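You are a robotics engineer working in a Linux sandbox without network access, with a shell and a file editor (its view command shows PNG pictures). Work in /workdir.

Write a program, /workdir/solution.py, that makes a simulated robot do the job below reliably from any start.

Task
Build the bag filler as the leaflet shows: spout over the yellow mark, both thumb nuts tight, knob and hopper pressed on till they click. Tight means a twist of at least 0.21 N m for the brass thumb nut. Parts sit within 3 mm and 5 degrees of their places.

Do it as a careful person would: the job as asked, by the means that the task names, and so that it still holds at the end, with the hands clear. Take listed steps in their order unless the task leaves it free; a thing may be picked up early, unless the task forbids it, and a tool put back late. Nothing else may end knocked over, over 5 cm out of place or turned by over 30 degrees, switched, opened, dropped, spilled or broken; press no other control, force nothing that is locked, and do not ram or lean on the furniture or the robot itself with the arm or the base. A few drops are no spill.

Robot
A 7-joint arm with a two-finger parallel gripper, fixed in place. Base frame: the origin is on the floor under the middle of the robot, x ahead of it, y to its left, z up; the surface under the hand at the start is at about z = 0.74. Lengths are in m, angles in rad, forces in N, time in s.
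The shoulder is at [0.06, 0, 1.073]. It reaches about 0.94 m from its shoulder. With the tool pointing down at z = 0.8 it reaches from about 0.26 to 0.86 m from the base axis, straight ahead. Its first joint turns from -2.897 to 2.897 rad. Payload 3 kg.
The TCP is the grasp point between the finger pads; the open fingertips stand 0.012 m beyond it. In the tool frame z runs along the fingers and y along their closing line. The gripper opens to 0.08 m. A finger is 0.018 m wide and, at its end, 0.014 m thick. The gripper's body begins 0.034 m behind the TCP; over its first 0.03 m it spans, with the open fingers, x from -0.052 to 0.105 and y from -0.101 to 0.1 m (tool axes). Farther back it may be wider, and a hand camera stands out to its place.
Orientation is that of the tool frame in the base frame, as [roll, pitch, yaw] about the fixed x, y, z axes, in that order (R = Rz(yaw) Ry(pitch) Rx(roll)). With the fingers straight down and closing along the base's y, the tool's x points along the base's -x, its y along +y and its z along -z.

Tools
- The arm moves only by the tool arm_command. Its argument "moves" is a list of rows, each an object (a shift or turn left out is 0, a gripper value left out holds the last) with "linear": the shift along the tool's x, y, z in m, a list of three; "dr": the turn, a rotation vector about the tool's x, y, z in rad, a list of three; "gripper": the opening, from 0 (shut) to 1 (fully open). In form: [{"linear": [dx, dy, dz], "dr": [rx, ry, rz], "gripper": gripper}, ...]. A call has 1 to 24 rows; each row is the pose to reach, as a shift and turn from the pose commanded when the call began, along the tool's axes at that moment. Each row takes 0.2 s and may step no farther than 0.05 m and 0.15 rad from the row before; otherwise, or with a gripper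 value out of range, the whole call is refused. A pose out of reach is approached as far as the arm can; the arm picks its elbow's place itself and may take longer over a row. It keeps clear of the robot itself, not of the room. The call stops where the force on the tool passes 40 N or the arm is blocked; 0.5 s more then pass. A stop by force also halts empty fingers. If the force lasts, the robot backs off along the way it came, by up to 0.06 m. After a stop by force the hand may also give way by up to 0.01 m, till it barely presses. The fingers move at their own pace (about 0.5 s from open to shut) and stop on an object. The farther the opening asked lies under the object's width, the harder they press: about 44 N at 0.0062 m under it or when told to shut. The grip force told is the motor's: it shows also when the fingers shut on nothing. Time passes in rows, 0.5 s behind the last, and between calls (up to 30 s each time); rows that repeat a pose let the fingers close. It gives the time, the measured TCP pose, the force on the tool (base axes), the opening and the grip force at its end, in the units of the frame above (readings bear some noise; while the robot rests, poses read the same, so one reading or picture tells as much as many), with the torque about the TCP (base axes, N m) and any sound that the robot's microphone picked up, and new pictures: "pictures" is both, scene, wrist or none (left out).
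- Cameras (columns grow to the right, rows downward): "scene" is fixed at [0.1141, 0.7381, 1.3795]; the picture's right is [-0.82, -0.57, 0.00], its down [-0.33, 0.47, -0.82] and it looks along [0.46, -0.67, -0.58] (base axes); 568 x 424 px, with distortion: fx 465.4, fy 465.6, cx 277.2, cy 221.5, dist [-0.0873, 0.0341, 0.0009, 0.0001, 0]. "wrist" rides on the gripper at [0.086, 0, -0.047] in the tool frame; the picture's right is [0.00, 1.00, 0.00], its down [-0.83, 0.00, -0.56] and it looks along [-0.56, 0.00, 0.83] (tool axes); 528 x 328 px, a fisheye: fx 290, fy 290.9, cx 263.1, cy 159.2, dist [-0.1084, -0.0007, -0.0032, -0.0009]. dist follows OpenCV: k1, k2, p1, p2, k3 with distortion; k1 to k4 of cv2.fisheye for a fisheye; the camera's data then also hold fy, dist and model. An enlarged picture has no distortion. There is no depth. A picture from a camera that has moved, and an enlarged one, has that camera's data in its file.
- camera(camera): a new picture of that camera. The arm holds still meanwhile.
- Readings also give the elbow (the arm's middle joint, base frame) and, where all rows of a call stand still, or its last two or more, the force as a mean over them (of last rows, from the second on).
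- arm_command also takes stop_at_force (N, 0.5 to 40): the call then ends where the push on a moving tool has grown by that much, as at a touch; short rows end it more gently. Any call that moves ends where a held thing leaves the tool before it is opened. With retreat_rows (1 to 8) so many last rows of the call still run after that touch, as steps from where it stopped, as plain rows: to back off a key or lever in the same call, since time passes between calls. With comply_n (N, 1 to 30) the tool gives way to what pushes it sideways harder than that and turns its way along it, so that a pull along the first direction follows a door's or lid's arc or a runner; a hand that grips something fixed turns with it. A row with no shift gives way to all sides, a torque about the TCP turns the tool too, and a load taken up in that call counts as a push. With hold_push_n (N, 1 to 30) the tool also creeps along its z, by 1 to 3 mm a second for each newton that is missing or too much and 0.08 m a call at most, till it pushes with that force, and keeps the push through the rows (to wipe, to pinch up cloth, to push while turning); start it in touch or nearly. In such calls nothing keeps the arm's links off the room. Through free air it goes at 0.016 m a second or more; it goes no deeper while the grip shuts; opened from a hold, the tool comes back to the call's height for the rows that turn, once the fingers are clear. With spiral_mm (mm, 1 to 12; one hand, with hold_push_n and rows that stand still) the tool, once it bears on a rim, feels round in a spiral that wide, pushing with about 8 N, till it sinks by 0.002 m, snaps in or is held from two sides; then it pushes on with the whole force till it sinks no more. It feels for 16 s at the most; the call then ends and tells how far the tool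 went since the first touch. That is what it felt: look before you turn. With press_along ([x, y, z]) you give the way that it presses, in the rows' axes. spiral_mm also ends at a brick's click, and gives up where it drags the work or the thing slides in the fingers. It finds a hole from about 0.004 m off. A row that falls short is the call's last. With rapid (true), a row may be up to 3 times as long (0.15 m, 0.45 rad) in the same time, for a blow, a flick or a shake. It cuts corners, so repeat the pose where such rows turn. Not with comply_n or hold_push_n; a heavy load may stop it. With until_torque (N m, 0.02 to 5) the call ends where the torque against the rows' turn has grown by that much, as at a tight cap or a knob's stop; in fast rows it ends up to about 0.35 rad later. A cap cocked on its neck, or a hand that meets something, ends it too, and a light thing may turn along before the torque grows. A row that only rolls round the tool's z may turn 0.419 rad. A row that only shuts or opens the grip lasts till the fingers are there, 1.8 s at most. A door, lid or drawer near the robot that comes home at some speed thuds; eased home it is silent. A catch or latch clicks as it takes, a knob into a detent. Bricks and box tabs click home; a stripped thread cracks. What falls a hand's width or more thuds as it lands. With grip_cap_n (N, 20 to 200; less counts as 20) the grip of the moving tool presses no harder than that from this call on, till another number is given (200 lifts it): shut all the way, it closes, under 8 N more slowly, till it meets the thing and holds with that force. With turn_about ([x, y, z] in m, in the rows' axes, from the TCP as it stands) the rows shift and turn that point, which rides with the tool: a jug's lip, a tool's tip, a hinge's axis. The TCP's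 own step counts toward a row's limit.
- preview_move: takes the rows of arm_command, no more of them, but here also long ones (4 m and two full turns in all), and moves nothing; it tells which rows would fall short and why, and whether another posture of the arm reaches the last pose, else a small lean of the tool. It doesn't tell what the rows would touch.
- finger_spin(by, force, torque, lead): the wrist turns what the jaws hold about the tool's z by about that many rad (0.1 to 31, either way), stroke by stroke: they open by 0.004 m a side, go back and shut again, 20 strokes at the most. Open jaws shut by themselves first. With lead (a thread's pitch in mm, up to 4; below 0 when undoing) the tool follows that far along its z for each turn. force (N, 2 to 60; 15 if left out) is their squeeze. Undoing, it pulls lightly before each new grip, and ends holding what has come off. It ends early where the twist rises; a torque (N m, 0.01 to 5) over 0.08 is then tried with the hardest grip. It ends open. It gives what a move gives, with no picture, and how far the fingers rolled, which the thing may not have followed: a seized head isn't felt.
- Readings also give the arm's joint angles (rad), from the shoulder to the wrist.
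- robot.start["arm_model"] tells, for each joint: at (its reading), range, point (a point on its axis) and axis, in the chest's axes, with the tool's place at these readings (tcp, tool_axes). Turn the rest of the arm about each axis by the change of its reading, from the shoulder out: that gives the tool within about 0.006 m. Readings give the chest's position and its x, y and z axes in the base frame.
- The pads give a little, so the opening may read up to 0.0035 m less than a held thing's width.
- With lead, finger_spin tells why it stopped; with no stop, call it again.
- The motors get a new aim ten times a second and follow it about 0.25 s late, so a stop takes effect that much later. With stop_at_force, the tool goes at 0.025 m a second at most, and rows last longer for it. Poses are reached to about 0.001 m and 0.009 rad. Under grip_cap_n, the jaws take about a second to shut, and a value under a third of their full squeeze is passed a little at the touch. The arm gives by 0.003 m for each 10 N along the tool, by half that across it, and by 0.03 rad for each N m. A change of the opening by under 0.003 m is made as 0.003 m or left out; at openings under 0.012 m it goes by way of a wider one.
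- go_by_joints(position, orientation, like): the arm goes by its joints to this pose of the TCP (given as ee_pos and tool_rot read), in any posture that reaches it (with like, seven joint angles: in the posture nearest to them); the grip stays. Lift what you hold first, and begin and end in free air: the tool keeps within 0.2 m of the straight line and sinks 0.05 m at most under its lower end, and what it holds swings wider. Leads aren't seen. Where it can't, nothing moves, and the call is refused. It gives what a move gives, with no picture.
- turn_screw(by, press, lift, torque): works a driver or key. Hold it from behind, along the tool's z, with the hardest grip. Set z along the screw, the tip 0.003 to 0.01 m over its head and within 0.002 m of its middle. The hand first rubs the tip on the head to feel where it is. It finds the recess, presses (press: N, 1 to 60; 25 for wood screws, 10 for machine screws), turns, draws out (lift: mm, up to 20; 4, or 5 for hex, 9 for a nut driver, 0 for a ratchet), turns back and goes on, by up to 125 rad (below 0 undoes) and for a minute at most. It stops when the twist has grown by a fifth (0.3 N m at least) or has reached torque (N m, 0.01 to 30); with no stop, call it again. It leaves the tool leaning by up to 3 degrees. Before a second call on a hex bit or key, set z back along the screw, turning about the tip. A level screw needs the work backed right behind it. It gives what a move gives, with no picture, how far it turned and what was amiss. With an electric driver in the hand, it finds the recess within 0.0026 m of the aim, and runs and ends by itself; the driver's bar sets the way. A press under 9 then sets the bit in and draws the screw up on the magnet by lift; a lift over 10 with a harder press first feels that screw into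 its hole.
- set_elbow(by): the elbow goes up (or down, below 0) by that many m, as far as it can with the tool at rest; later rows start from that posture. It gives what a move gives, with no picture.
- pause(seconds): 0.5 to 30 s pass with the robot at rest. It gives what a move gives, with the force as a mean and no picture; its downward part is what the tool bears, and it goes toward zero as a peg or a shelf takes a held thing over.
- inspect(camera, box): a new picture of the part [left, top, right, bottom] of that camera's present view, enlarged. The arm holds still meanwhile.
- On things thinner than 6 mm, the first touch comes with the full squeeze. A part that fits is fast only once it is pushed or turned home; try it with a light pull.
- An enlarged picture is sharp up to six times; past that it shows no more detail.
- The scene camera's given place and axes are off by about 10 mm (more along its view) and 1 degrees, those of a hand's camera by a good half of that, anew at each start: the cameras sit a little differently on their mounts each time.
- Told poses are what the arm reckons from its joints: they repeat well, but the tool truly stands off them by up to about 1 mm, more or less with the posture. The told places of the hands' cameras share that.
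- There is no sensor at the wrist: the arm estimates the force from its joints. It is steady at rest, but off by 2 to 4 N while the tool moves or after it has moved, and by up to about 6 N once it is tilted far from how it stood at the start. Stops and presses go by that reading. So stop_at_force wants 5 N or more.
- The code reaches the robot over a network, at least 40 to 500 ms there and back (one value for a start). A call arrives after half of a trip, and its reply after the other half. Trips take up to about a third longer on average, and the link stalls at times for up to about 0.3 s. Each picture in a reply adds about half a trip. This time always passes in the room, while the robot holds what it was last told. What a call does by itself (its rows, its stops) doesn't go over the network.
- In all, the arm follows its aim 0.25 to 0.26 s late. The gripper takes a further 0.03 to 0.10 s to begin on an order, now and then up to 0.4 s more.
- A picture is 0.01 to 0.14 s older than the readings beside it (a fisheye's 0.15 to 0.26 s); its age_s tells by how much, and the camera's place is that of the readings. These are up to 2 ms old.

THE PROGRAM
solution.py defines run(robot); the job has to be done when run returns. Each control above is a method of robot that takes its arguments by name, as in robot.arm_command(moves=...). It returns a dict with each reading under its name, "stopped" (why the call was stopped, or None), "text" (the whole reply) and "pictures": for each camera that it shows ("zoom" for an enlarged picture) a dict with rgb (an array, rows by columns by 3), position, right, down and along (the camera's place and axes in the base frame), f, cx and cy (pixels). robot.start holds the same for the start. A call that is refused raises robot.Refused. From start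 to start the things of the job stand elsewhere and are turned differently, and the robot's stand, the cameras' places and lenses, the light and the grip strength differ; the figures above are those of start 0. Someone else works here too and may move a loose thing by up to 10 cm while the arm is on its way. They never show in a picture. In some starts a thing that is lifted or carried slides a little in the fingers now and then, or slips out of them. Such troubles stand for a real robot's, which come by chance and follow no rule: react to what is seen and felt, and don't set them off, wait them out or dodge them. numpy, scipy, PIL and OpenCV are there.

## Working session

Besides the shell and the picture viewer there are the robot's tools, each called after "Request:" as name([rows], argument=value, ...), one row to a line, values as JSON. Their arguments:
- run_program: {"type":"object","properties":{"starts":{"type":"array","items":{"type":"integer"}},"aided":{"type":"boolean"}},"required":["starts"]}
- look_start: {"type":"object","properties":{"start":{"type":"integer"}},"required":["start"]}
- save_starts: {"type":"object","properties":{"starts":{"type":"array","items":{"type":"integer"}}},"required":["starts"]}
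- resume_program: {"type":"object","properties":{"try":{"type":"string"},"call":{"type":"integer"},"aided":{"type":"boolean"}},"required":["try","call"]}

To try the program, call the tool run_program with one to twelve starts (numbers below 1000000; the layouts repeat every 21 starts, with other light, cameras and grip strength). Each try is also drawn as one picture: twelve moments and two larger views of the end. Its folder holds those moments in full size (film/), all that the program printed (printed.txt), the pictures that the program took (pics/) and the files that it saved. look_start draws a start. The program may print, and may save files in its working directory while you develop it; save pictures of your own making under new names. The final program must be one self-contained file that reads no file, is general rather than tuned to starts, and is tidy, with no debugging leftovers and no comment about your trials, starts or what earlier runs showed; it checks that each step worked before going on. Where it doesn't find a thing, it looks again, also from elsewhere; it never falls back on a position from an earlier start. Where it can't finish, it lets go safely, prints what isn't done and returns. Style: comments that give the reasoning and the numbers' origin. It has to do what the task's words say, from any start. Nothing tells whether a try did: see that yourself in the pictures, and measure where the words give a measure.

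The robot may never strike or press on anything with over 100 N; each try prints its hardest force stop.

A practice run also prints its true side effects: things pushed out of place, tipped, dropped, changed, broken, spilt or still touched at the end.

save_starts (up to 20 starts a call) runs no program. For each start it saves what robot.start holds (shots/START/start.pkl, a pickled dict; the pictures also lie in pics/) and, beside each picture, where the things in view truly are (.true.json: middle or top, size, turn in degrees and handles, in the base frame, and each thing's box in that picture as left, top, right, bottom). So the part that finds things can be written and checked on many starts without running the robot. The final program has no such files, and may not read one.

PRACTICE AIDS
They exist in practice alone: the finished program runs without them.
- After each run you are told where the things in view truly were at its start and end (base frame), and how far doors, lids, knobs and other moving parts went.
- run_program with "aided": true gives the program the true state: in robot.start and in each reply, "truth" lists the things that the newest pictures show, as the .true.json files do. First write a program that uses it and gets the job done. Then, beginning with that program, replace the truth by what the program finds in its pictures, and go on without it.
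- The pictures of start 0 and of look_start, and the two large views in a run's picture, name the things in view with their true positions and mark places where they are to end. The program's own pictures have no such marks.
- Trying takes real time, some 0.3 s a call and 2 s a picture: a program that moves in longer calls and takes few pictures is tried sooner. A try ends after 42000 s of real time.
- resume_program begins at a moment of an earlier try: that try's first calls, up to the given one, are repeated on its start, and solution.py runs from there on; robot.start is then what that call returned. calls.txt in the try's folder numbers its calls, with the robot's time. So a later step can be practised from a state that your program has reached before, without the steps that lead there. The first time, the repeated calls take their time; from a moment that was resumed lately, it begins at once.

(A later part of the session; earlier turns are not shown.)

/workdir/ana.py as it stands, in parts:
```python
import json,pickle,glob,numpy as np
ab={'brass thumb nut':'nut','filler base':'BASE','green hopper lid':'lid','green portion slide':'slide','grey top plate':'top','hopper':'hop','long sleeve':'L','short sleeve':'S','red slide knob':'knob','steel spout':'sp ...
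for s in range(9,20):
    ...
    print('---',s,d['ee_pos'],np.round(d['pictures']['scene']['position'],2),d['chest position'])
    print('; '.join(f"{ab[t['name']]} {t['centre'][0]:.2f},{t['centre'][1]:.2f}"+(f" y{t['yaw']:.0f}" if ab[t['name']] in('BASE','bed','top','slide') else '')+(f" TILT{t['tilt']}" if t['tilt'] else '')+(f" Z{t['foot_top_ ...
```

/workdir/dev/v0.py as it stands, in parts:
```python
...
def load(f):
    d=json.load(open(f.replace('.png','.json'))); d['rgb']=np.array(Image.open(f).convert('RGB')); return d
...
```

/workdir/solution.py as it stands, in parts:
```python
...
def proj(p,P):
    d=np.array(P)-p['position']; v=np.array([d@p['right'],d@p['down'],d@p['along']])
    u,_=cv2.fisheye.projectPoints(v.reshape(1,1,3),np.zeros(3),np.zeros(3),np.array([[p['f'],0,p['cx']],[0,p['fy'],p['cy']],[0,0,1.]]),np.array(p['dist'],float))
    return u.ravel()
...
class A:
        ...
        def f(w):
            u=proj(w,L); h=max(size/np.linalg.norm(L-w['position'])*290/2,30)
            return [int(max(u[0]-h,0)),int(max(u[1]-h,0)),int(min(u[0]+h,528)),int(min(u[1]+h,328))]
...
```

View /workdir/pics/m.png

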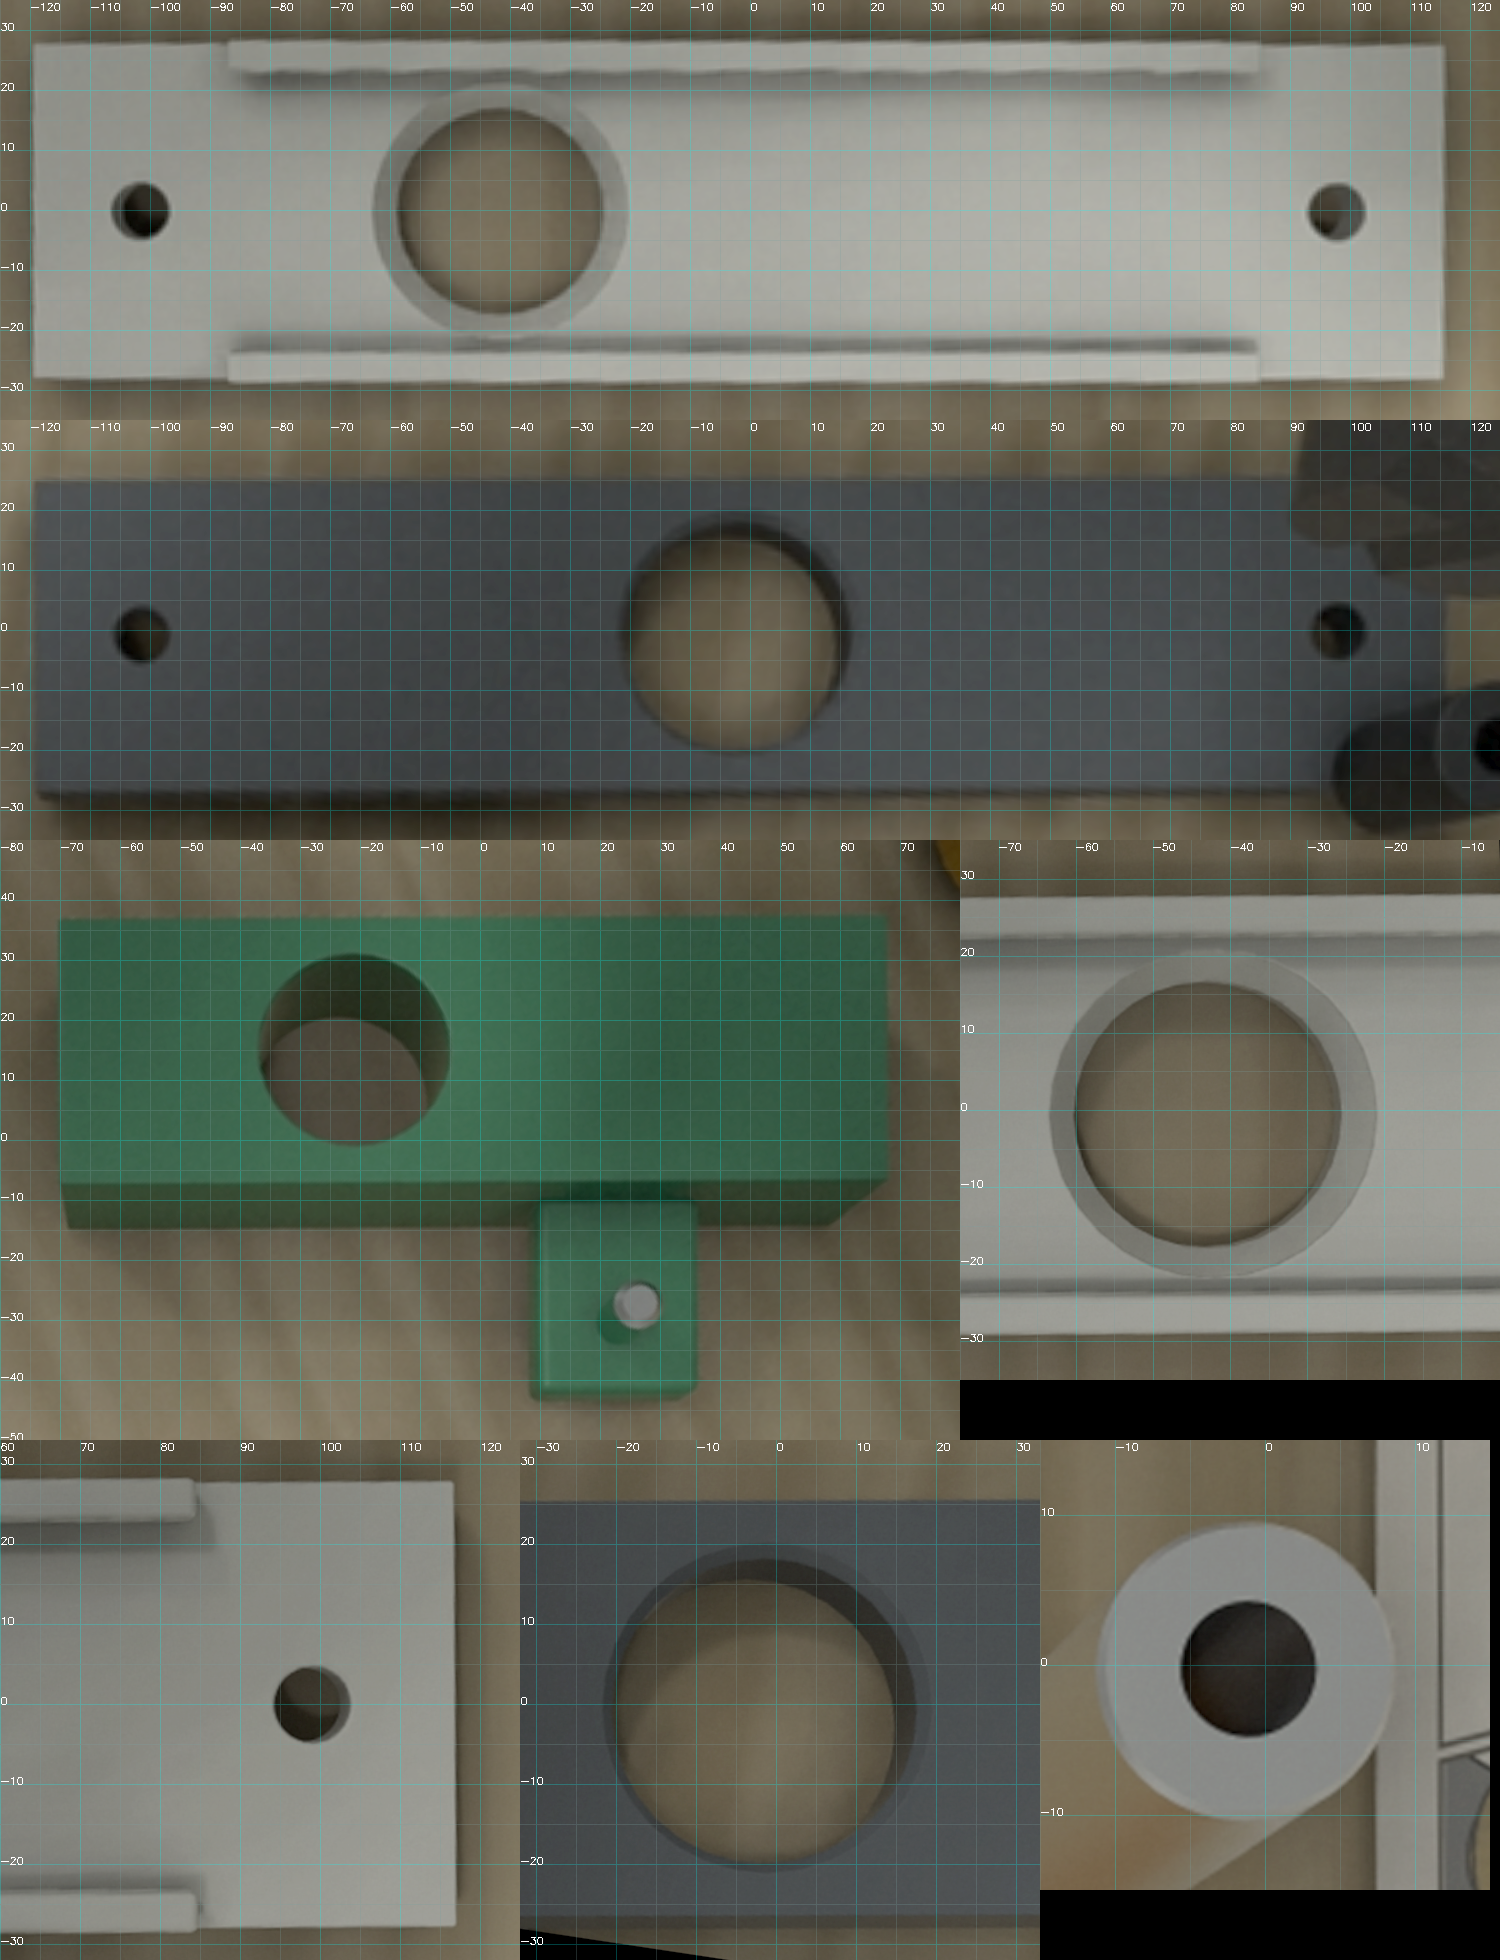

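```bash
cd /workdir
mkdir -p src; cat > src/00_head.py <<'E'
"""Builds the bag filler in the order of its leaflet.

The hand camera is first calibrated on the frame of the yellow mark. A survey from above gives
the rough places of the parts and a height map of all that the hand has to keep clear of. Each
part is then measured from near by, picked, measured again in the fingers, set on with a force
guard, and looked at in its place before the next one is fetched.

Frames: poses are 4x4 matrices. A part's origin is the middle of its underside, z up. The base's
x runs through its rods, with the mark on the -x side; the leaflet looks at it from -y.
Lengths are in m unless a name or comment says mm.
"""
import itertools

import cv2
import numpy as np
from scipy import ndimage
from scipy.optimize import least_squares
from scipy.spatial.transform import Rotation

MM = 0.001
TABLE = 0.74


# ---------------------------------------------------------------------------------------------
# Poses
# ---------------------------------------------------------------------------------------------

def pose(position=(0, 0, 0), rotation=np.eye(3)):
    matrix = np.eye(4)
    matrix[:3, :3] = rotation
    matrix[:3, 3] = position
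    return matrix


def shift(x=0.0, y=0.0, z=0.0):
    return pose((x, y, z))


def turn(x=0.0, y=0.0, z=0.0):
    """A turn by this rotation vector."""
    return pose(rotation=Rotation.from_rotvec([x, y, z]).as_matrix())


def nudge(six):
    """Shift and rotation vector as a pose; also takes a stack of them."""
    six = np.asarray(six, float)
    matrix = np.zeros(six.shape[:-1] + (4, 4))
    matrix[..., :3, :3] = Rotation.from_rotvec(six[..., 3:]).as_matrix()
    matrix[..., :3, 3] = six[..., :3]
    matrix[..., 3, 3] = 1
    return matrix


def as_six(matrix):
    return np.r_[matrix[:3, 3], Rotation.from_matrix(matrix[:3, :3]).as_rotvec()]


inv = np.linalg.inv


def carry(matrix, points):
    """Points of a frame, told in the frame that its pose is given in."""
    return np.asarray(points) @ matrix[:3, :3].T + matrix[:3, 3]


def lifted(matrix, height):
    return shift(z=height) @ matrix


def level(x, y, z, yaw=0.0):
    return shift(x, y, z) @ turn(z=yaw)


def yaw_of(matrix):
    """Heading of the frame's x, read off its y so that a pitch does not matter."""
    return np.arctan2(-matrix[0, 1], matrix[1, 1])


def wrap(angle):
    return (angle + np.pi) % (2 * np.pi) - np.pi


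def unit(vectors):
    return vectors / (np.linalg.norm(vectors, axis=-1, keepdims=True) + 1e-12)


def apart(a, b):
    """Level distance between two poses."""
    return np.linalg.norm(a[:2, 3] - b[:2, 3])


def hand_pose(position, yaw, pitch=0.0):
    """Fingers down, the camera behind them as seen along yaw; pitch > 0 lifts the camera."""
    return level(*position, yaw) @ turn(y=pitch) @ turn(y=np.pi)

E
cat > src/10_shapes.py <<'E'

# ---------------------------------------------------------------------------------------------
# Shapes. All sizes are in mm, measured on enlarged pictures of the parts.
# Each piece tells its edges (points and their directions) as seen from an eye, and its inside.
# ---------------------------------------------------------------------------------------------

def circle(radius, z, centre):
    angles = np.linspace(0, 2 * np.pi, int(np.clip(radius / MM * 3, 32, 90)), endpoint=False)
    c, s = np.cos(angles), np.sin(angles)
    return np.c_[radius * c, radius * s, z + 0 * c] + centre, np.c_[-s, c, 0 * c]


def segment(a, b):
    count = int(np.clip(np.linalg.norm(b - a) / (3 * MM), 2, 40))
    share = (np.arange(count)[:, None] + 0.5) / count
    return a + share * (b - a), np.tile(unit(b - a), (count, 1))


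class Turned:
    """A body of revolution: its outline as (radius, height), and the circles that show as edges."""

    def __init__(self, outline, circles, at=(0, 0)):
        self.outline = np.array(outline, float).reshape(-1, 2) * MM
        self.centre = np.array([*at, 0.0]) * MM
        self.circles = [circle(r * MM, z * MM, self.centre) for r, z in circles]

    def edges(self, eye):
        found = list(self.circles)
        eye = eye - self.centre
        for a, b in zip(self.outline[:-1], self.outline[1:]):
            if b[1] - a[1] < MM:
                continue
            # The silhouette lies where the surface normal is square to the line of sight.
            outward, upward = unit(np.array([b[1] - a[1], a[0] - b[0]]))
            cosine = (outward * a[0] + upward * (a[1] - eye[2])) / (outward * np.hypot(*eye[:2]) + 1e-9)
            if abs(cosine) < 1:
                for side in (-1, 1):
                    angle = np.arctan2(eye[1], eye[0]) + side * np.arccos(cosine)
                    ends = [np.array([r * np.cos(angle), r * np.sin(angle), z]) + self.centre for r, z in (a, b)]
                    found.append(segment(*ends))
        return found

    def holds(self, points, margin):
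        if not len(self.outline):
            return np.zeros(points.shape[:-1], bool)
        points = points - self.centre
        radii, heights = self.outline.T
        z = points[..., 2]
        return ((np.hypot(points[..., 0], points[..., 1]) < np.interp(z, heights, radii) + margin)
                & (z > heights[0] - margin) & (z < heights[-1] + margin))

    def bounds(self):
        if not len(self.outline):
            return None
        radius = self.outline[:, 0].max()
        return (self.centre + [-radius, -radius, self.outline[0, 1]],
                self.centre + [radius, radius, self.outline[-1, 1]])


class Block:
    """A box, or with no height a printed rectangle. Only its level edges are sharp enough to use."""

    def __init__(self, x, y, z, underside=True):
        self.low, self.high = np.array([x, y, z], float).T * MM
        self.lines = []
        for height in {self.high[2], self.low[2] if underside else self.high[2]}:
            corners = np.array([[x[i] * MM, y[j] * MM, height] for i, j in ((0, 0), (1, 0), (1, 1), (0, 1))])
            self.lines += [segment(corners[k - 1], corners[k]) for k in range(4)]

    def edges(self, eye):
        return self.lines

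    def holds(self, points, margin):
        return np.all((points > self.low - margin) & (points < self.high + margin), axis=-1)

    def bounds(self):
        return self.low, self.high


def hole(radius, z, x=0):
    return Turned([], [(radius, z)], (x, 0))


class Shape:
    def __init__(self, *pieces):
        self.pieces = pieces
        bounds = np.array([b for b in (piece.bounds() for piece in pieces) if b is not None])
        self.low, self.high = bounds[:, 0].min(0), bounds[:, 1].max(0)
        self.height = self.high[2]
        self.middle = (self.low + self.high) / 2
        self.corners = np.array(list(itertools.product(*zip(self.low, self.high))))

    def holds(self, points, margin=0.0):
        return np.any([piece.holds(points, margin) for piece in self.pieces], axis=0)

    def hides(self, points, eye):
        """Which points lie behind the shape; the margin lets grazing lines of sight pass."""
        steps = np.r_[0.8, 1.4, 2:20:1.5, 20:200:3] * MM
        rays = points[:, None] + unit(eye - points)[:, None] * steps[:, None]
        return self.holds(rays, -0.25 * MM).any(1)

    def edges(self, eye):
        points, directions = map(np.vstack, zip(*(e for piece in self.pieces for e in piece.edges(eye))))
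        seen = ~self.hides(points, eye)
        return points[seen], directions[seen]

    def cloud(self, step):
        """Points that fill the shape, for the clearance checks."""
        axes = [np.linspace(a, b, int((b - a) / step) + 2) for a, b in zip(self.low, self.high)]
        grid = np.stack(np.meshgrid(*axes), -1).reshape(-1, 3)
        return grid[self.holds(grid, step / 4)]


ROD_X = 100 * MM
MARK_X = -40 * MM          # the mark and the spout's hole
PIN = (25.5 * MM, -43 * MM)
BASE_TOP = 12 * MM
ROD_TOP = 174 * MM
THREAD_PITCH = 1.25        # mm, M8


def mark_rectangle(half_x, half_y):
    return Block((-40 - half_x, -40 + half_x), (-half_y, half_y), (12, 12))


def rod(x):
    return Turned([(4, 12), (4, 171.5), (3, 174)], [(3, 174)], (x, 0))


def sleeve(height):
    return Shape(Turned([(10, 0), (10, height)], [(10, 0), (9.9, height), (4.55, height)]))


# The two sides of the mark's black line, and the mark's own edge.
MARK_LINES = (mark_rectangle(30.5, 20.5), mark_rectangle(31.6, 21.6), mark_rectangle(34, 24))
SHAPES = {
    "mark": Shape(*MARK_LINES),
    "base": Shape(Block((-125, 125), (-50, 50), (0, 12)), rod(-100), rod(100), *MARK_LINES),
    "long sleeve": sleeve(95),
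    "short sleeve": sleeve(27),
    "bed": Shape(Block((-118, 118), (-28, 28), (0, 10)),
                 Block((-84, 84), (23, 28), (9, 16), False), Block((-84, 84), (-28, -23), (9, 16), False),
                 hole(4.75, 10, -100), hole(4.75, 10, 100), hole(21.2, 10, -40)),
    "spout": Shape(Turned([(15.5, 0), (17.3, 35.5), (20.5, 39.5)], [(20.5, 39.5), (16.4, 39.5)])),
    "slide": Shape(Block((-69, 69), (-22, 22), (0, 26)), Block((12.5, 38.5), (-56, -21), (10, 20), False),
                   hole(16, 26, -20), Turned([(4, 20), (4, 32)], [(3.3, 32)], (25.5, -43))),
    "top plate": Shape(Block((-118, 118), (-26, 26), (0, 10)),
                       hole(4.75, 10, -100), hole(4.75, 10, 100), hole(19, 8.3)),
    "nut": Shape(Turned([(9, 0), (9, 3.9), (15, 4), (15, 16)], [(9, 0), (15, 4), (14.9, 16), (4.3, 16)])),
    "knob": Shape(Turned([(9, 0), (9, 7), (12.3, 15), (13.4, 21), (12.4, 26.5), (7.5, 30.5), (0, 31.7)],
                         [(9, 0)])),
    "hopper": Shape(Turned([(18.7, 0), (18.7, 7.9), (24, 8), (24, 23), (45, 52), (45, 78)],
                           [(18.7, 0), (24, 8), (45, 78), (42, 78)])),
    "lid": Shape(Turned([(41, 0), (41, 4.9), (47, 5), (47, 9.9), (8, 10), (8, 19.9), (12, 20), (12, 32)],
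                        [(47, 5), (46.6, 10), (12, 20), (11.5, 32)])),
}

E
cat > src/20_vision.py <<'E'

# ---------------------------------------------------------------------------------------------
# Pictures, and fitting a shape to their edges
# ---------------------------------------------------------------------------------------------

class View:
    """A picture with its lens and the pose of its camera (x right, y down, z along)."""

    DIRECTIONS = 12   # edge directions told apart by the coarse search

    def __init__(self, picture):
        self.rgb = np.asarray(picture["rgb"], np.float32)
        self.size = np.array(self.rgb.shape[1::-1])
        self.focal = np.array([picture["f"], picture.get("fy", picture["f"])])
        self.centre = np.array([picture["cx"], picture["cy"]])
        self.model = picture.get("model")
        self.dist = np.asarray(picture.get("dist", ()), float)
        axes = np.column_stack([picture["right"], picture["down"], picture["along"]])
        self.told = pose(picture["position"], Rotation.from_matrix(axes).as_matrix())
        self.pose = self.told
        self.usable = np.ones(self.rgb.shape[:2], np.uint8)   # 0 where the hand is in the way
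        self._slopes = self._planes = None

    def pixels(self, local):
        """Where points given in the camera's frame show."""
        flat = local[..., :2] / np.maximum(local[..., 2:], 1e-4)
        if self.model == "fisheye":
            radius = np.linalg.norm(flat, axis=-1, keepdims=True) + 1e-9
            angle = np.arctan(radius)
            flat = flat / radius * angle * np.polyval([*self.dist[::-1], 1], np.minimum(angle, 1.3) ** 2)
        elif self.model:
            square = np.minimum((flat ** 2).sum(-1, keepdims=True), 1.0)
            flat = flat * (1 + self.dist[0] * square + self.dist[1] * square ** 2)
        return flat * self.focal + self.centre

    def project(self, points):
        return self.pixels(carry(inv(self.pose), points))

    def shows(self, pixels, border=3):
        inside = np.all((pixels >= border) & (pixels <= self.size - 1 - border), axis=-1)
        column, row = np.moveaxis(np.clip(pixels, 0, self.size - 1).astype(int), -1, 0)
        return inside & (self.usable[row, column] > 0)

    def cover(self, local):
        """Marks the outline of these points (camera's frame) as hidden."""
        outline = cv2.convexHull(np.clip(self.pixels(local), -4000, 4000).astype(np.int32))
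        cv2.fillConvexPoly(self.usable, outline, 0)

    def slopes(self):
        """Gradients of lightness and of two colour differences, as shares of the local lightness.

        Colour counts extra: bare metal mirrors the wood's lightness, and shadows have no colour.
        """
        if self._slopes is None:
            red, green, blue = np.moveaxis(self.rgb, -1, 0)
            light = (red + green + blue) / 3
            local = cv2.GaussianBlur(light, (0, 0), 8) + 20
            layers = [cv2.GaussianBlur(layer, (0, 0), blur)
                      for layer, blur in ((light, 1.0), (red - green, 1.4), (green - blue, 1.4))]
            self._slopes = [np.dstack([cv2.Sobel(layer, cv2.CV_32F, *axis) / (8 * local) for layer in layers])
                            for axis in ((1, 0), (0, 1))]
        return self._slopes

    def planes(self):
        """For each direction, how surely (0 to 1) an edge with that normal runs through each pixel."""
        if self._planes is None:
            gx, gy = self.slopes()
            total = (gx * gx + gy * gy).sum(-1) + 1e-12
            strength = np.sqrt(total)
            sure = strength / (strength + FAINT_EDGE) * (strength > FAINT_EDGE / 3) * self.usable
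            self._planes = []
            for angle in np.arange(self.DIRECTIONS) * np.pi / self.DIRECTIONS:
                share = ((gx * np.cos(angle) + gy * np.sin(angle)) ** 2).sum(-1) / total
                self._planes.append((sure * share ** 4).astype(np.float32))
        return self._planes


FAINT_EDGE = 0.02   # change of lightness per pixel at a faint edge; wood grain stays under half of it


def sample(image, pixels):
    pixels = np.asarray(pixels, np.float32)
    grid = pixels if pixels.ndim == 3 else pixels[None]
    values = cv2.remap(image, grid[..., 0], grid[..., 1], cv2.INTER_LINEAR, borderMode=cv2.BORDER_REPLICATE)
    return values if pixels.ndim == 3 else values[0]


def outline(view, shape, place, others=()):
    """The shape's edge points that the view sees, and the edges' normals in the picture."""
    points, directions = shape.edges((inv(place) @ view.pose)[:3, 3])
    pixels = view.project(carry(place, points))
    along = unit(view.project(carry(place, points + directions * 1e-4)) - pixels)
    seen = view.shows(pixels)
    for other, other_place in others:
        seen &= ~other.hides(carry(inv(other_place) @ place, points), (inv(other_place) @ view.pose)[:3, 3])
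    return points[seen], np.c_[-along[:, 1], along[:, 0]][seen]


def search(views, shape, guess, spread, others=()):
    """The pose within +-spread (shifts and turns in the shape's own axes) that meets most edges.

    The range is halved again and again; cells are rated on edges widened by the cell's size in
    pixels, so the right cell never rates low, and only the best few hundred are kept.
    """
    tracks = []
    for view in views:
        points, normals = outline(view, shape, guess, others)
        if len(points):
            every = len(points) // 120 + 1
            bins = np.rint(np.arctan2(normals[:, 1], normals[:, 0]) / np.pi * View.DIRECTIONS).astype(int)
            tracks.append((view, points[::every], bins[::every] % View.DIRECTIONS))
    if not tracks:
        return guess

    def pixels(view, points, cells):
        local = inv(view.pose) @ guess @ nudge(cells)
        return view.pixels(points @ local[:, :3, :3].transpose(0, 2, 1) + local[:, None, :3, 3])

    probes = np.vstack([np.zeros(6), np.eye(6) * 1e-4])
    gain = np.max([np.abs(p[1:] - p[0]).max(2).mean(1) / 1e-4 for p in (pixels(v, q, probes) for v, q, _ in tracks)], 0)

    def rate(cells, slack):
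        total = np.zeros(len(cells))
        for view, points, bins in tracks:
            kernel = np.ones((2 * int(slack) + 1,) * 2, np.uint8)
            planes = np.array([cv2.dilate(plane, kernel) for plane in view.planes()])
            at = np.clip(np.rint(pixels(view, points, cells)), 0, view.size - 1).astype(int)
            total += planes[bins, at[..., 1], at[..., 0]].sum(1)
        return total

    cells, half = np.zeros((1, 6)), np.array(spread, float)
    while (half * gain).max() > 0.8:
        if len(cells) >= 3000:
            cells = cells[np.argsort(-rate(cells, np.linalg.norm(half * gain) + 0.5))[:400]]
        axis = np.argmax(half * gain)
        half[axis] /= 2
        step = np.eye(6)[axis] * half[axis]
        cells = np.vstack([cells - step, cells + step])
    return guess @ nudge(cells[np.argmax(rate(cells, 1))])


def nearest_edges(view, pixels, normals, reach):
    """Offset along each normal to the strongest near edge, and how sure that edge is (0 to 1)."""
    offsets = np.arange(-reach - 0.5, reach + 0.51, 0.5)
    line = pixels[:, None] + offsets[:, None] * normals[:, None]
    along = np.c_[normals[:, 1], -normals[:, 0]][:, None]
    gx, gy = (sum(sample(g, line + side * along) for side in (-1.5, 0, 1.5)) / 3 for g in view.slopes())
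    strength = np.linalg.norm(gx * normals[:, None, :1] + gy * normals[:, None, 1:], axis=-1)
    whole = np.sqrt((gx * gx + gy * gy).sum(-1))
    before, here, after = strength[:, :-2], strength[:, 1:-1], strength[:, 2:]
    peaks = here * (here >= before) * (here > after) * (here > 0.85 * whole[:, 1:-1])
    best = np.argmax(peaks * np.exp(-(offsets[1:-1] / reach) ** 2), axis=1)
    rows = np.arange(len(best))
    a, b, c = before[rows, best], here[rows, best], after[rows, best]
    fine = np.clip((a - c) / (2 * np.minimum(a - 2 * b + c, -1e-9)), -0.5, 0.5)
    return offsets[1:-1][best] + 0.5 * fine, np.clip(peaks[rows, best] / FAINT_EDGE * 2 - 0.6, 0, 1)


def refine(views, shape, start, guess, sigma, others=()):
    """Least-squares fit to the nearest edges, held to the guess within sigma.

    Returns the pose and its support: the share of the shape's visible edges that were found.
    """
    sigma = np.maximum(np.array(sigma, float), 1e-7)
    state = as_six(inv(guess) @ start)
    support = 0.0
    for reach in (5, 4, 3, 2.5, 2):
        place = guess @ nudge(state)
        probes = guess @ nudge(state + np.vstack([np.zeros(6), np.eye(6) * 1e-5]))
        slopes, errors, sure = [], [], []
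        for view in views:
            points, normals = outline(view, shape, place, others)
            if len(points):
                pixels = np.array([view.project(carry(probe, points)) for probe in probes])
                offset, found = nearest_edges(view, pixels[0], normals, reach)
                slopes.append(((pixels[1:] - pixels[0]) * normals).sum(-1).T / 1e-5)
                errors.append(offset)
                sure.append(found)
        if sum(map(len, errors)) < 12:
            return place, 0.0
        slopes, errors, sure = np.vstack(slopes), np.concatenate(errors), np.concatenate(sure)
        step = np.zeros(6)
        for _ in range(4):
            # Neighbouring edge points err alike, so each counts as if it were 2 pixels uncertain.
            weight = sure / (1 + ((errors - slopes @ step) / (0.4 * reach)) ** 2) / 2 ** 2
            step = np.linalg.solve(slopes.T * weight @ slopes + np.diag(sigma ** -2.0),
                                   slopes.T * weight @ errors - state / sigma ** 2)
        state = state + step
        support = float(np.mean(sure * (np.abs(errors - slopes @ step) < 1.6)))
    return guess @ nudge(state), support


def fit(views, shape, guess, spread, sigma=None, others=()):
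    start = search(views, shape, guess, spread, others)
    return refine(views, shape, start, guess, spread if sigma is None else sigma, others)


def spans(x=0.0, y=0.0, z=0.0, roll=0.0, pitch=0.0, yaw=0.0):
    """Ranges for a fit, from mm and degrees."""
    return np.r_[np.array([x, y, z]) * MM, np.radians([roll, pitch, yaw])]


def calibrate(views, base):
    """The true camera pose relative to the told one, and the base's pose, from views of the mark.

    The mark is first fitted in each view alone. Its corners then tie the views together.
    """
    mark = SHAPES["mark"]
    centred = shift(-MARK_X, 0, -BASE_TOP)
    corners = mark.corners[::2]
    sightings = []
    for view in views:
        guess = base @ inv(centred)
        start = search([view], mark_shape_centred(), guess, spans(25, 25, 10, yaw=5))
        found, support = refine([view], mark_shape_centred(), start, start, spans(10, 10, 10, 3, 3, 3))
        if support > 0.6:
            sightings.append((view, view.project(carry(found @ centred, corners))))
    if len(sightings) < 0.7 * len(views):
        return None

    def solution(x):
        return nudge(x[:6]), base @ level(x[6], x[7], 0, x[8])

    def errors(x):
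        mount, place = solution(x)
        # Told poses scatter by about 0.2 mm, so errors are taken in that unit at the mark.
        misses = []
        for view, seen in sightings:
            local = carry(inv(view.told @ mount) @ place, corners)
            misses.append((view.pixels(local) - seen) * local[:, 2:] / view.focal / (0.2 * MM))
        return np.r_[np.ravel(misses), x[:3] / (5 * MM), x[3:6] / 0.015]

    result = least_squares(errors, np.zeros(9), loss="soft_l1", f_scale=2, x_scale=0.01)
    return (*solution(result.x), float(np.sqrt(np.median(result.fun ** 2))) * 0.2 * MM)

E
python3 - <<'E'
s=open('/workdir/src/20_vision.py').read()
s=s.replace('''    centred = shift(-MARK_X, 0, -BASE_TOP)
''','').replace("guess = base @ inv(centred)","guess = base @ MARK_ON_BASE").replace("mark_shape_centred()","mark").replace("found @ centred","found").replace("inv(view.told @ mount) @ place, corners","inv(view.told @ mount) @ place @ MARK_ON_BASE, corners")
open('/workdir/src/20_vision.py','w').write(s)
s=open('/workdir/src/10_shapes.py').read()
s=s.replace('''def mark_rectangle(half_x, half_y):
    return Block((-40 - half_x, -40 + half_x), (-half_y, half_y), (12, 12))
''','''def mark_lines(x, z):
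    """The two sides of the mark's black line, and the mark's own edge."""
    return [Block((x - a, x + a), (-b, b), (z, z)) for a, b in ((30.5, 20.5), (31.6, 21.6), (34, 24))]
''').replace('''# The two sides of the mark's black line, and the mark's own edge.
MARK_LINES = (mark_rectangle(30.5, 20.5), mark_rectangle(31.6, 21.6), mark_rectangle(34, 24))
''','').replace('Shape(*MARK_LINES)','Shape(*mark_lines(0, 0))').replace('*MARK_LINES','*mark_lines(-40, 12)').replace("THREAD_PITCH =","MARK_ON_BASE = shift(MARK_X, 0, BASE_TOP)\nTHREAD_PITCH =")
open('/workdir/src/10_shapes.py','w').write(s)
E
cat > build.py <<'E'
import glob,sys
files=sorted(glob.glob('/workdir/src/*.py'))
def source(): return '\n'.join(open(f).read().rstrip('\n')+'\n' for f in files)
if __name__=='__main__':
    s=source()
    for extra in sys.argv[1:]: s+='\n\n'+open(extra).read()
    open('/workdir/solution.py','w').write(s); compile(s,'solution.py','exec')
E
cat > dev/lib.py <<'E'
import sys,pickle,json,glob,time
sys.path.insert(0,'/workdir')
import build
for _f in build.files: exec(compile(open(_f).read(),_f,'exec'))
from PIL import Image
np.set_printoptions(linewidth=200,suppress=True,precision=4)
STARTS=[0,3,4,5,8,10,12,13,14,15,17,18]
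NAMES={'brass thumb nut':'nut','filler base':'base','green hopper lid':'lid','green portion slide':'slide','grey top plate':'top plate','hopper':'hopper','long sleeve':'long sleeve','short sleeve':'short sleeve','red slide knob':'knob','steel spout':'spout','white slide bed':'bed'}
def thing_pose(t):
    k=NAMES[t['name']]; T=level(*t['centre'][:2],t['foot_top_z'][0],np.radians(t['yaw']))
    if k=='slide': T=T@shift(0,0.017,0)
    return T
def truth(s):
    th={}
    for c in('scene','wrist'):
        for t in json.load(open(f'/workdir/shots/{s}/pics/000_{c}.true.json'))['things']: th[(t['name'],tuple(t['centre']))]=t
    return [(NAMES[t['name']],thing_pose(t),t['tilt']) for t in th.values() if t['name'] in NAMES]
def data(s): return pickle.load(open(f'/workdir/runs/007_start{s}/log.pkl','rb'))
def loadpic(f):
    d=json.load(open(f.replace('.png','.json'))); d['rgb']=np.array(Image.open(f).convert('RGB')); return d
def draw(view,shape,place,others=(),im=None,col=(0,255,255)):
    if im is None: im=(255*(view.rgb/255)**.7).astype(np.uint8).copy(); im[view.usable==0]=im[view.usable==0]//2+[60,0,0]
    p,n=outline(view,shape,place,others)
    if len(p):
        for u in view.project(carry(place,p)): cv2.circle(im,(int(u[0]*16),int(u[1]*16)),12,col,-1,cv2.LINE_AA,4)
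    return im
def sheet(ims,out='/workdir/pics/m.png',cols=3,scale=1):
    h=max(i.shape[0] for i in ims);w=max(i.shape[1] for i in ims);M=np.zeros((h*((len(ims)+cols-1)//cols),w*cols,3),np.uint8)
    for k,i in enumerate(ims): M[k//cols*h:k//cols*h+i.shape[0],k%cols*w:k%cols*w+i.shape[1]]=i if i.ndim==3 else i[...,None]
    if scale!=1: M=cv2.resize(M,None,fx=scale,fy=scale,interpolation=cv2.INTER_AREA)
    Image.fromarray(M).save(out)
E
cat > dev/t_cal.py <<'E'
from lib import *
out={}
for s in STARTS:
    d=data(s); B=[T for k,T,_ in truth(s) if k=='base'][0]
    vs=[View(l['zoom']) for l in d['log'] if l['tag']=='cal']
    t=time.time(); r=calibrate(vs,B)
    if r is None: print(s,'fail'); continue
    m,b,e=r; out[s]=(m,b)
    sup=[]
    for v in vs:
        v.pose=v.told@m; f,su=refine([v],SHAPES['mark'],b@MARK_ON_BASE,b@MARK_ON_BASE,spans(1,1,0,0,0,.5)); sup.append(np.linalg.norm((inv(b@MARK_ON_BASE)@f)[:2,3])*1e3)
    print(s,np.round(as_six(m)*1e3,1),'base',np.round((b-B)[:2,3]*1e3,1),round(np.degrees(wrap(yaw_of(b)-yaw_of(B))),2),'rms',round(e*1e3,2),np.round(sup,1),'L err',np.round((d['L']-(B@MARK_ON_BASE)[:3,3])[:2]*1e3),round(time.time()-t,1))
pickle.dump(out,open('cal.pkl','wb'))
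E
cd dev; python3 t_cal.py
```

```text
0 [  1.5   0.1  -2.2   4.2  11.3 -18.7] base [-0.4 -0.7] 0.33 rms 0.09 [0.6 0.1 0.2 0.1 0.4 0.1 0.2 0.1 0.  0.5 0.2] L err [-5.  8.] 6.1
3 fail
4 [-1.3 -0.  -8.5 -4.5 -4.2  7.4] base [-0.6 -0.1] -0.18 rms 0.2 [0.3 0.1 0.4 0.2 0.2 0.2 0.2 0.7 0.3 0.3 0.5] L err [11. 17.] 3.7
5 [-1.9  0.4 -8.6 -1.7 -1.  -3.6] base [-0.2 -1.5] -0.66 rms 0.11 [0.6 0.1 0.1 0.1 0.4 0.2 0.3 0.1 0.1 0.4 0.1] L err [  3. -36.] 4.8
8 [ 3.1  5.9 -2.6  3.5 -1.5  4.9] base [-0.4  0.3] 0.4 rms 0.27 [0.5 0.3 0.6 0.4 0.6 0.2 0.2 0.6 0.3 0.8 0.4] L err [-24.  -9.] 3.8
10 [ 3.4 -2.8  5.5 -0.6  9.1  3.5] base [-0.8 -0.2] 0.06 rms 0.13 [0.4 0.2 0.2 0.2 0.5 0.3 0.1 0.2 0.1 0.4 0.2] L err [ -2. -17.] 3.8
12 [  0.6   0.5   9.6 -11.   -0.3   0.3] base [-0.  -0.5] -0.06 rms 0.15 [0.3 0.5 0.2 0.2 0.4 0.3 0.3 0.3 0.  0.5 0.3] L err [13.  2.] 3.8
13 [ 2.5 -3.3  2.4 -6.  -8.  15.2] base [-0.3 -0. ] -0.56 rms 0.16 [0.5 0.1 0.1 0.2 0.4 0.3 0.4 0.2 0.3 0.6 0. ] L err [  0. -19.] 4.5
14 [  1.5  -3.4  -0.7  -5.5 -12.6   0.9] base [-0.5 -0.2] 0.31 rms 0.17 [0.5 0.1 0.4 0.2 0.4 0.4 0.2 0.1 0.3 0.4 0.2] L err [9. 8.] 5.1
15 [ 2.7 -5.   9.  -9.3  2.1  9.1] base [ 0.5 -1.7] -0.34 rms 0.24 [0.4 0.4 0.7 0.3 0.6 0.5 0.3 0.3 0.3 0.8 0.4] L err [-10.  -7.] 4.8
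17 [-3.8 -4.1 -8.4 -4.9 -3.9 -0.1] base [ 1.3 -0.1] -0.21 rms 0.24 [0.3 0.4 0.3 0.3 0.4 0.4 0.4 0.1 0.6 0.3 0.2] L err [6. 5.] 4.8
18 [-1.  -2.8  7.2  8.8 -6.5  4.2] base [-0.4 -0.4] -0.44 rms 0.12 [0.4 0.2 0.  0.1 0.5 0.2 0.1 0.2 0.1 0.5 0. ] L err [  7. -24.] 4.6
```

```bash
cd /workdir/dev; cat > t_cal2.py <<'E'
from lib import *
cal=pickle.load(open('cal.pkl','rb'))
def axes(model,q):
    T=np.eye(4); out=[]
    for a,p,q0,qq in zip(model['axis'],model['point'],model['at'],q):
        a=unit(np.array(a)); p=np.array(p)+[0,0,1.073]
        out.append((T[:3,:3]@a,carry(T,p)))
        T=T@shift(*p)@turn(*(a*(qq-q0)))@shift(*-p)
    return out
mark=SHAPES['mark']; C=mark.corners[::2]
for s in cal:
    d=data(s); m,b=cal[s]; model=pickle.load(open(f'../shots/{s}/start.pkl','rb'))['arm_model']
    S=[]
    for l in d['log']:
        if l['tag']!='cal': continue
        v=View(l['zoom']); v.pose=v.told@m; g=b@MARK_ON_BASE
        f,su=fit([v],mark,g,spans(3,3,0),spans(5,5,5,2,2,2))
        if su>.6: S.append((v,v.project(carry(f,C)),axes(model,l['move']['joint angles'])))
    row=[]
    for sq in (1e-7,.002):
        def err(x):
            M=m@nudge(x[:6]); B=b@level(x[6],x[7],0,x[8]); o=[]
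            for v,u,ax in S:
                T=np.eye(4)
                for (a,p),dq in zip(ax,x[9:]): T=T@shift(*p)@turn(*(a*dq))@shift(*-p)
                loc=carry(inv(T@v.told@M)@B@MARK_ON_BASE,C); o.append((v.pixels(loc)-u)*loc[:,2:]/v.focal/.0002)
            return np.r_[np.ravel(o),x[:3]/.005,x[3:6]/.015,x[9:]/sq]
        r=least_squares(err,np.zeros(16),x_scale='jac'); row.append(round(float(np.std(r.fun[:len(S)*8])*.2),3))
    print(s,len(S),row,np.round(r.x*1e3,1))
d=data(3); print(d['L']); sheet([l['zoom']['rgb'] for l in d['log'] if l['tag']=='cal'],cols=6,scale=.4)
E
python3 t_cal2.py
```

```text
0 11 [0.189, 0.068] [-0.1  0.8 -1.6 -0.3  0.  -0.   0.4 -0.7 -0.3  0.   1.3 -0.2  1.7  0.  -1.4  0. ]
4 9 [0.249, 0.08] [-1.   0.5 -1.6 -0.6  1.8  1.8 -0.4 -0.8  3.5 -0.  -0.3  2.6  2.8 -1.5 -2.  -0.1]
5 11 [0.171, 0.096] [-0.2  0.6 -1.4 -0.4  0.8 -0.9  0.5 -0.8  1.  -0.   1.2 -0.6  1.4 -0.1 -0.4 -0.1]
8 11 [0.184, 0.117] [-0.   0.5 -2.9 -1.3  0.9 -1.9  0.7 -1.1  2.1 -0.   0.  -0.2  2.1 -0.2  0.3 -0.1]
10 11 [0.292, 0.092] [ 0.1  1.4 -2.4 -0.4 -0.7  1.6  1.4 -1.1 -3.8 -0.   3.  -2.   2.1  0.4 -1.4  0.1]
12 11 [0.26, 0.127] [ 0.2  0.6 -1.4 -0.5 -1.1  1.7  0.7 -1.4 -3.8  0.   0.2 -1.   2.4  1.6 -0.3  0. ]
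13 9 [0.21, 0.17] [-0.6  0.7 -1.3 -0.   2.9 -3.3  0.3 -1.   2.8 -0.   2.4 -2.4 -0.6 -0.7 -0.4 -0.1]
14 9 [0.245, 0.13] [ 0.4  1.9 -2.6  1.8 -2.2  4.2  0.7 -0.6 -5.5 -0.   2.7 -0.3  1.   0.7 -1.5  0.1]
15 11 [0.337, 0.101] [-0.3  0.8 -0.8  0.3  0.2  1.7 -0.   0.1  1.  -0.   2.9  1.8  1.6 -0.7 -2.9  0.1]
17 8 [0.33, 0.185] [ 0.1  0.3 -1.4 -1.1 -0.6  0.9 -1.  -1.8 -4.3 -0.   1.2 -4.   0.7  0.7  0.7  0. ]
18 11 [0.213, 0.111] [-0.1  0.8 -1.1 -0.   0.1  0.3  0.3 -0.9 -0.7  0.   1.6 -0.2  1.3  0.6 -0.9 -0.1]
[ 0.5678 -0.1881  0.752 ]
```

View /workdir/pics/m.png

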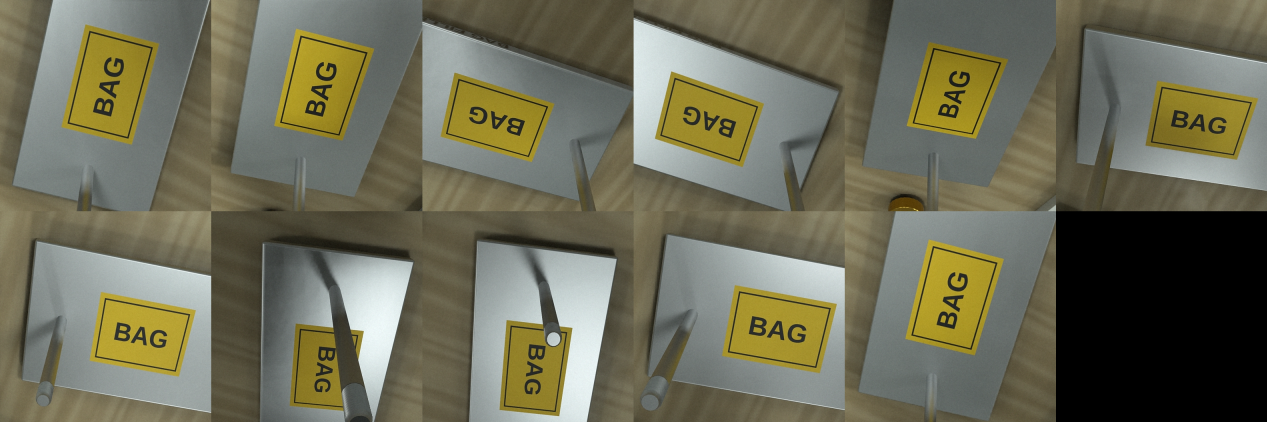

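```bash
cd /workdir/dev; cat > t3.py <<'E'
from lib import *
cal=pickle.load(open('cal.pkl','rb')); mark=SHAPES['mark']; ims=[]
for s in (3,17):
    d=data(s); B=[T for k,T,_ in truth(s) if k=='base'][0]
    for l in [l for l in d['log'] if l['tag']=='cal']:
        v=View(l['zoom']); g=B@MARK_ON_BASE
        st=search([v],mark,g,spans(25,25,10,yaw=5))
        f,su=refine([v],mark,st,st,spans(10,10,10,3,3,3)); print(s,round(su,2),np.round(as_six(inv(g)@st)*1e3,1),np.round(as_six(inv(g)@f)*1e3,1))
        if su<.65: ims.append(draw(v,mark,f,im=draw(v,mark,st,col=(255,0,0))))
sheet(ims[:6])
E
python3 t3.py
```

```text
3 0.64 [-6.4 -2.9  8.8  0.   0.   5.5] [-6.2 -3.  10.3  1.5  4.3  3.9]
3 0.58 [-2.1 -3.3  9.7  0.   0.   5.5] [ -1.9  -3.2  10.8  -7.7 -25.2   6.3]
3 0.49 [-2.1  1.8  7.2  0.   0.   5.5] [-2.3  2.   7.3 -9.  -1.8  2. ]
3 0.64 [-2.1  2.5  9.4  0.   0.   5.5] [-2.3  2.3 11.1  8.6 -1.9  2.3]
3 0.58 [-1.4 -2.1  9.7  0.   0.   5.5] [  0.2  -1.9  11.5  -3.1 -13.5   5.4]
3 0.64 [ 1.4 -3.3  9.7  0.   0.   5.5] [ 1.4 -2.9 11.1 -8.3  3.1  2.3]
3 0.64 [ 1.  -4.5  9.4  0.   0.   5.5] [ 0.7 -4.1 11.6 -7.5  3.2  2.4]
3 0.5 [  1.8   1.    9.4   0.    0.  -16.4] [  1.5   1.1  10.9 -10.8 -10.4  -1.4]
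3 0.63 [2.9 0.6 9.4 0.  0.  5.5] [ 2.7  0.5 10.9  4.4 -5.7  1.9]
3 0.64 [ 1.8 -5.7  9.4  0.   0.   5.5] [ 1.9 -5.4 10.4 -6.8  3.1  3.4]
3 0.59 [-3.7 -2.1  9.4  0.   0.   5.5] [-2.7 -2.1 12.1  0.7  0.9  3. ]
17 0.64 [ 2.1  5.7 -1.2  0.   0.  -5.5] [ 3.1  5.9 -6.5  0.9  6.5 -1.9]
17 0.55 [ 4.9  6.1 -2.2  0.   0.  -5.5] [ 6.3  6.5 -4.7  0.1  2.3 -1.4]
17 0.64 [ 7.2 -3.7 -2.2  0.   0.  -5.5] [ 7.8 -4.9 -4.8  3.  -2.1 -1. ]
17 0.64 [ 8.  -2.9  0.6  0.   0.   5.5] [ 8.4 -4.3 -4.6  3.1 -1.5 -1.6]
17 0.55 [5.7 5.3 0.3 0.  0.  5.5] [ 3.5  4.5  3.1  2.1 11.   0.2]
17 0.64 [-4.5  4.1 -1.6  0.   0.   5.5] [-4.9  5.5 -4.8 -5.5 -1.1 -1.8]
17 0.64 [-4.1  2.9  0.6  0.   0.  -5.5] [-4.5  4.3 -4.4 -5.8 -3.2 -2.6]
17 0.65 [-4.1 -5.7 -1.9  0.   0.  -5.5] [-4.9 -6.1 -3.8  8.2 18.9 -3.7]
17 0.65 [-2.5 -6.4  0.6  0.   0.  -5.5] [-3.5 -6.7 -2.9  7.8 34.9 -4.3]
17 0.64 [-4.1  2.1 -1.9  0.   0.  -5.5] [-4.4  3.  -6.9 -5.2 -1.4 -2.7]
17 0.58 [ 2.1  5.3  5.3  0.   0.  -5.5] [ 1.6  5.5  6.3 -2.4 -6.1 -3.2]
```

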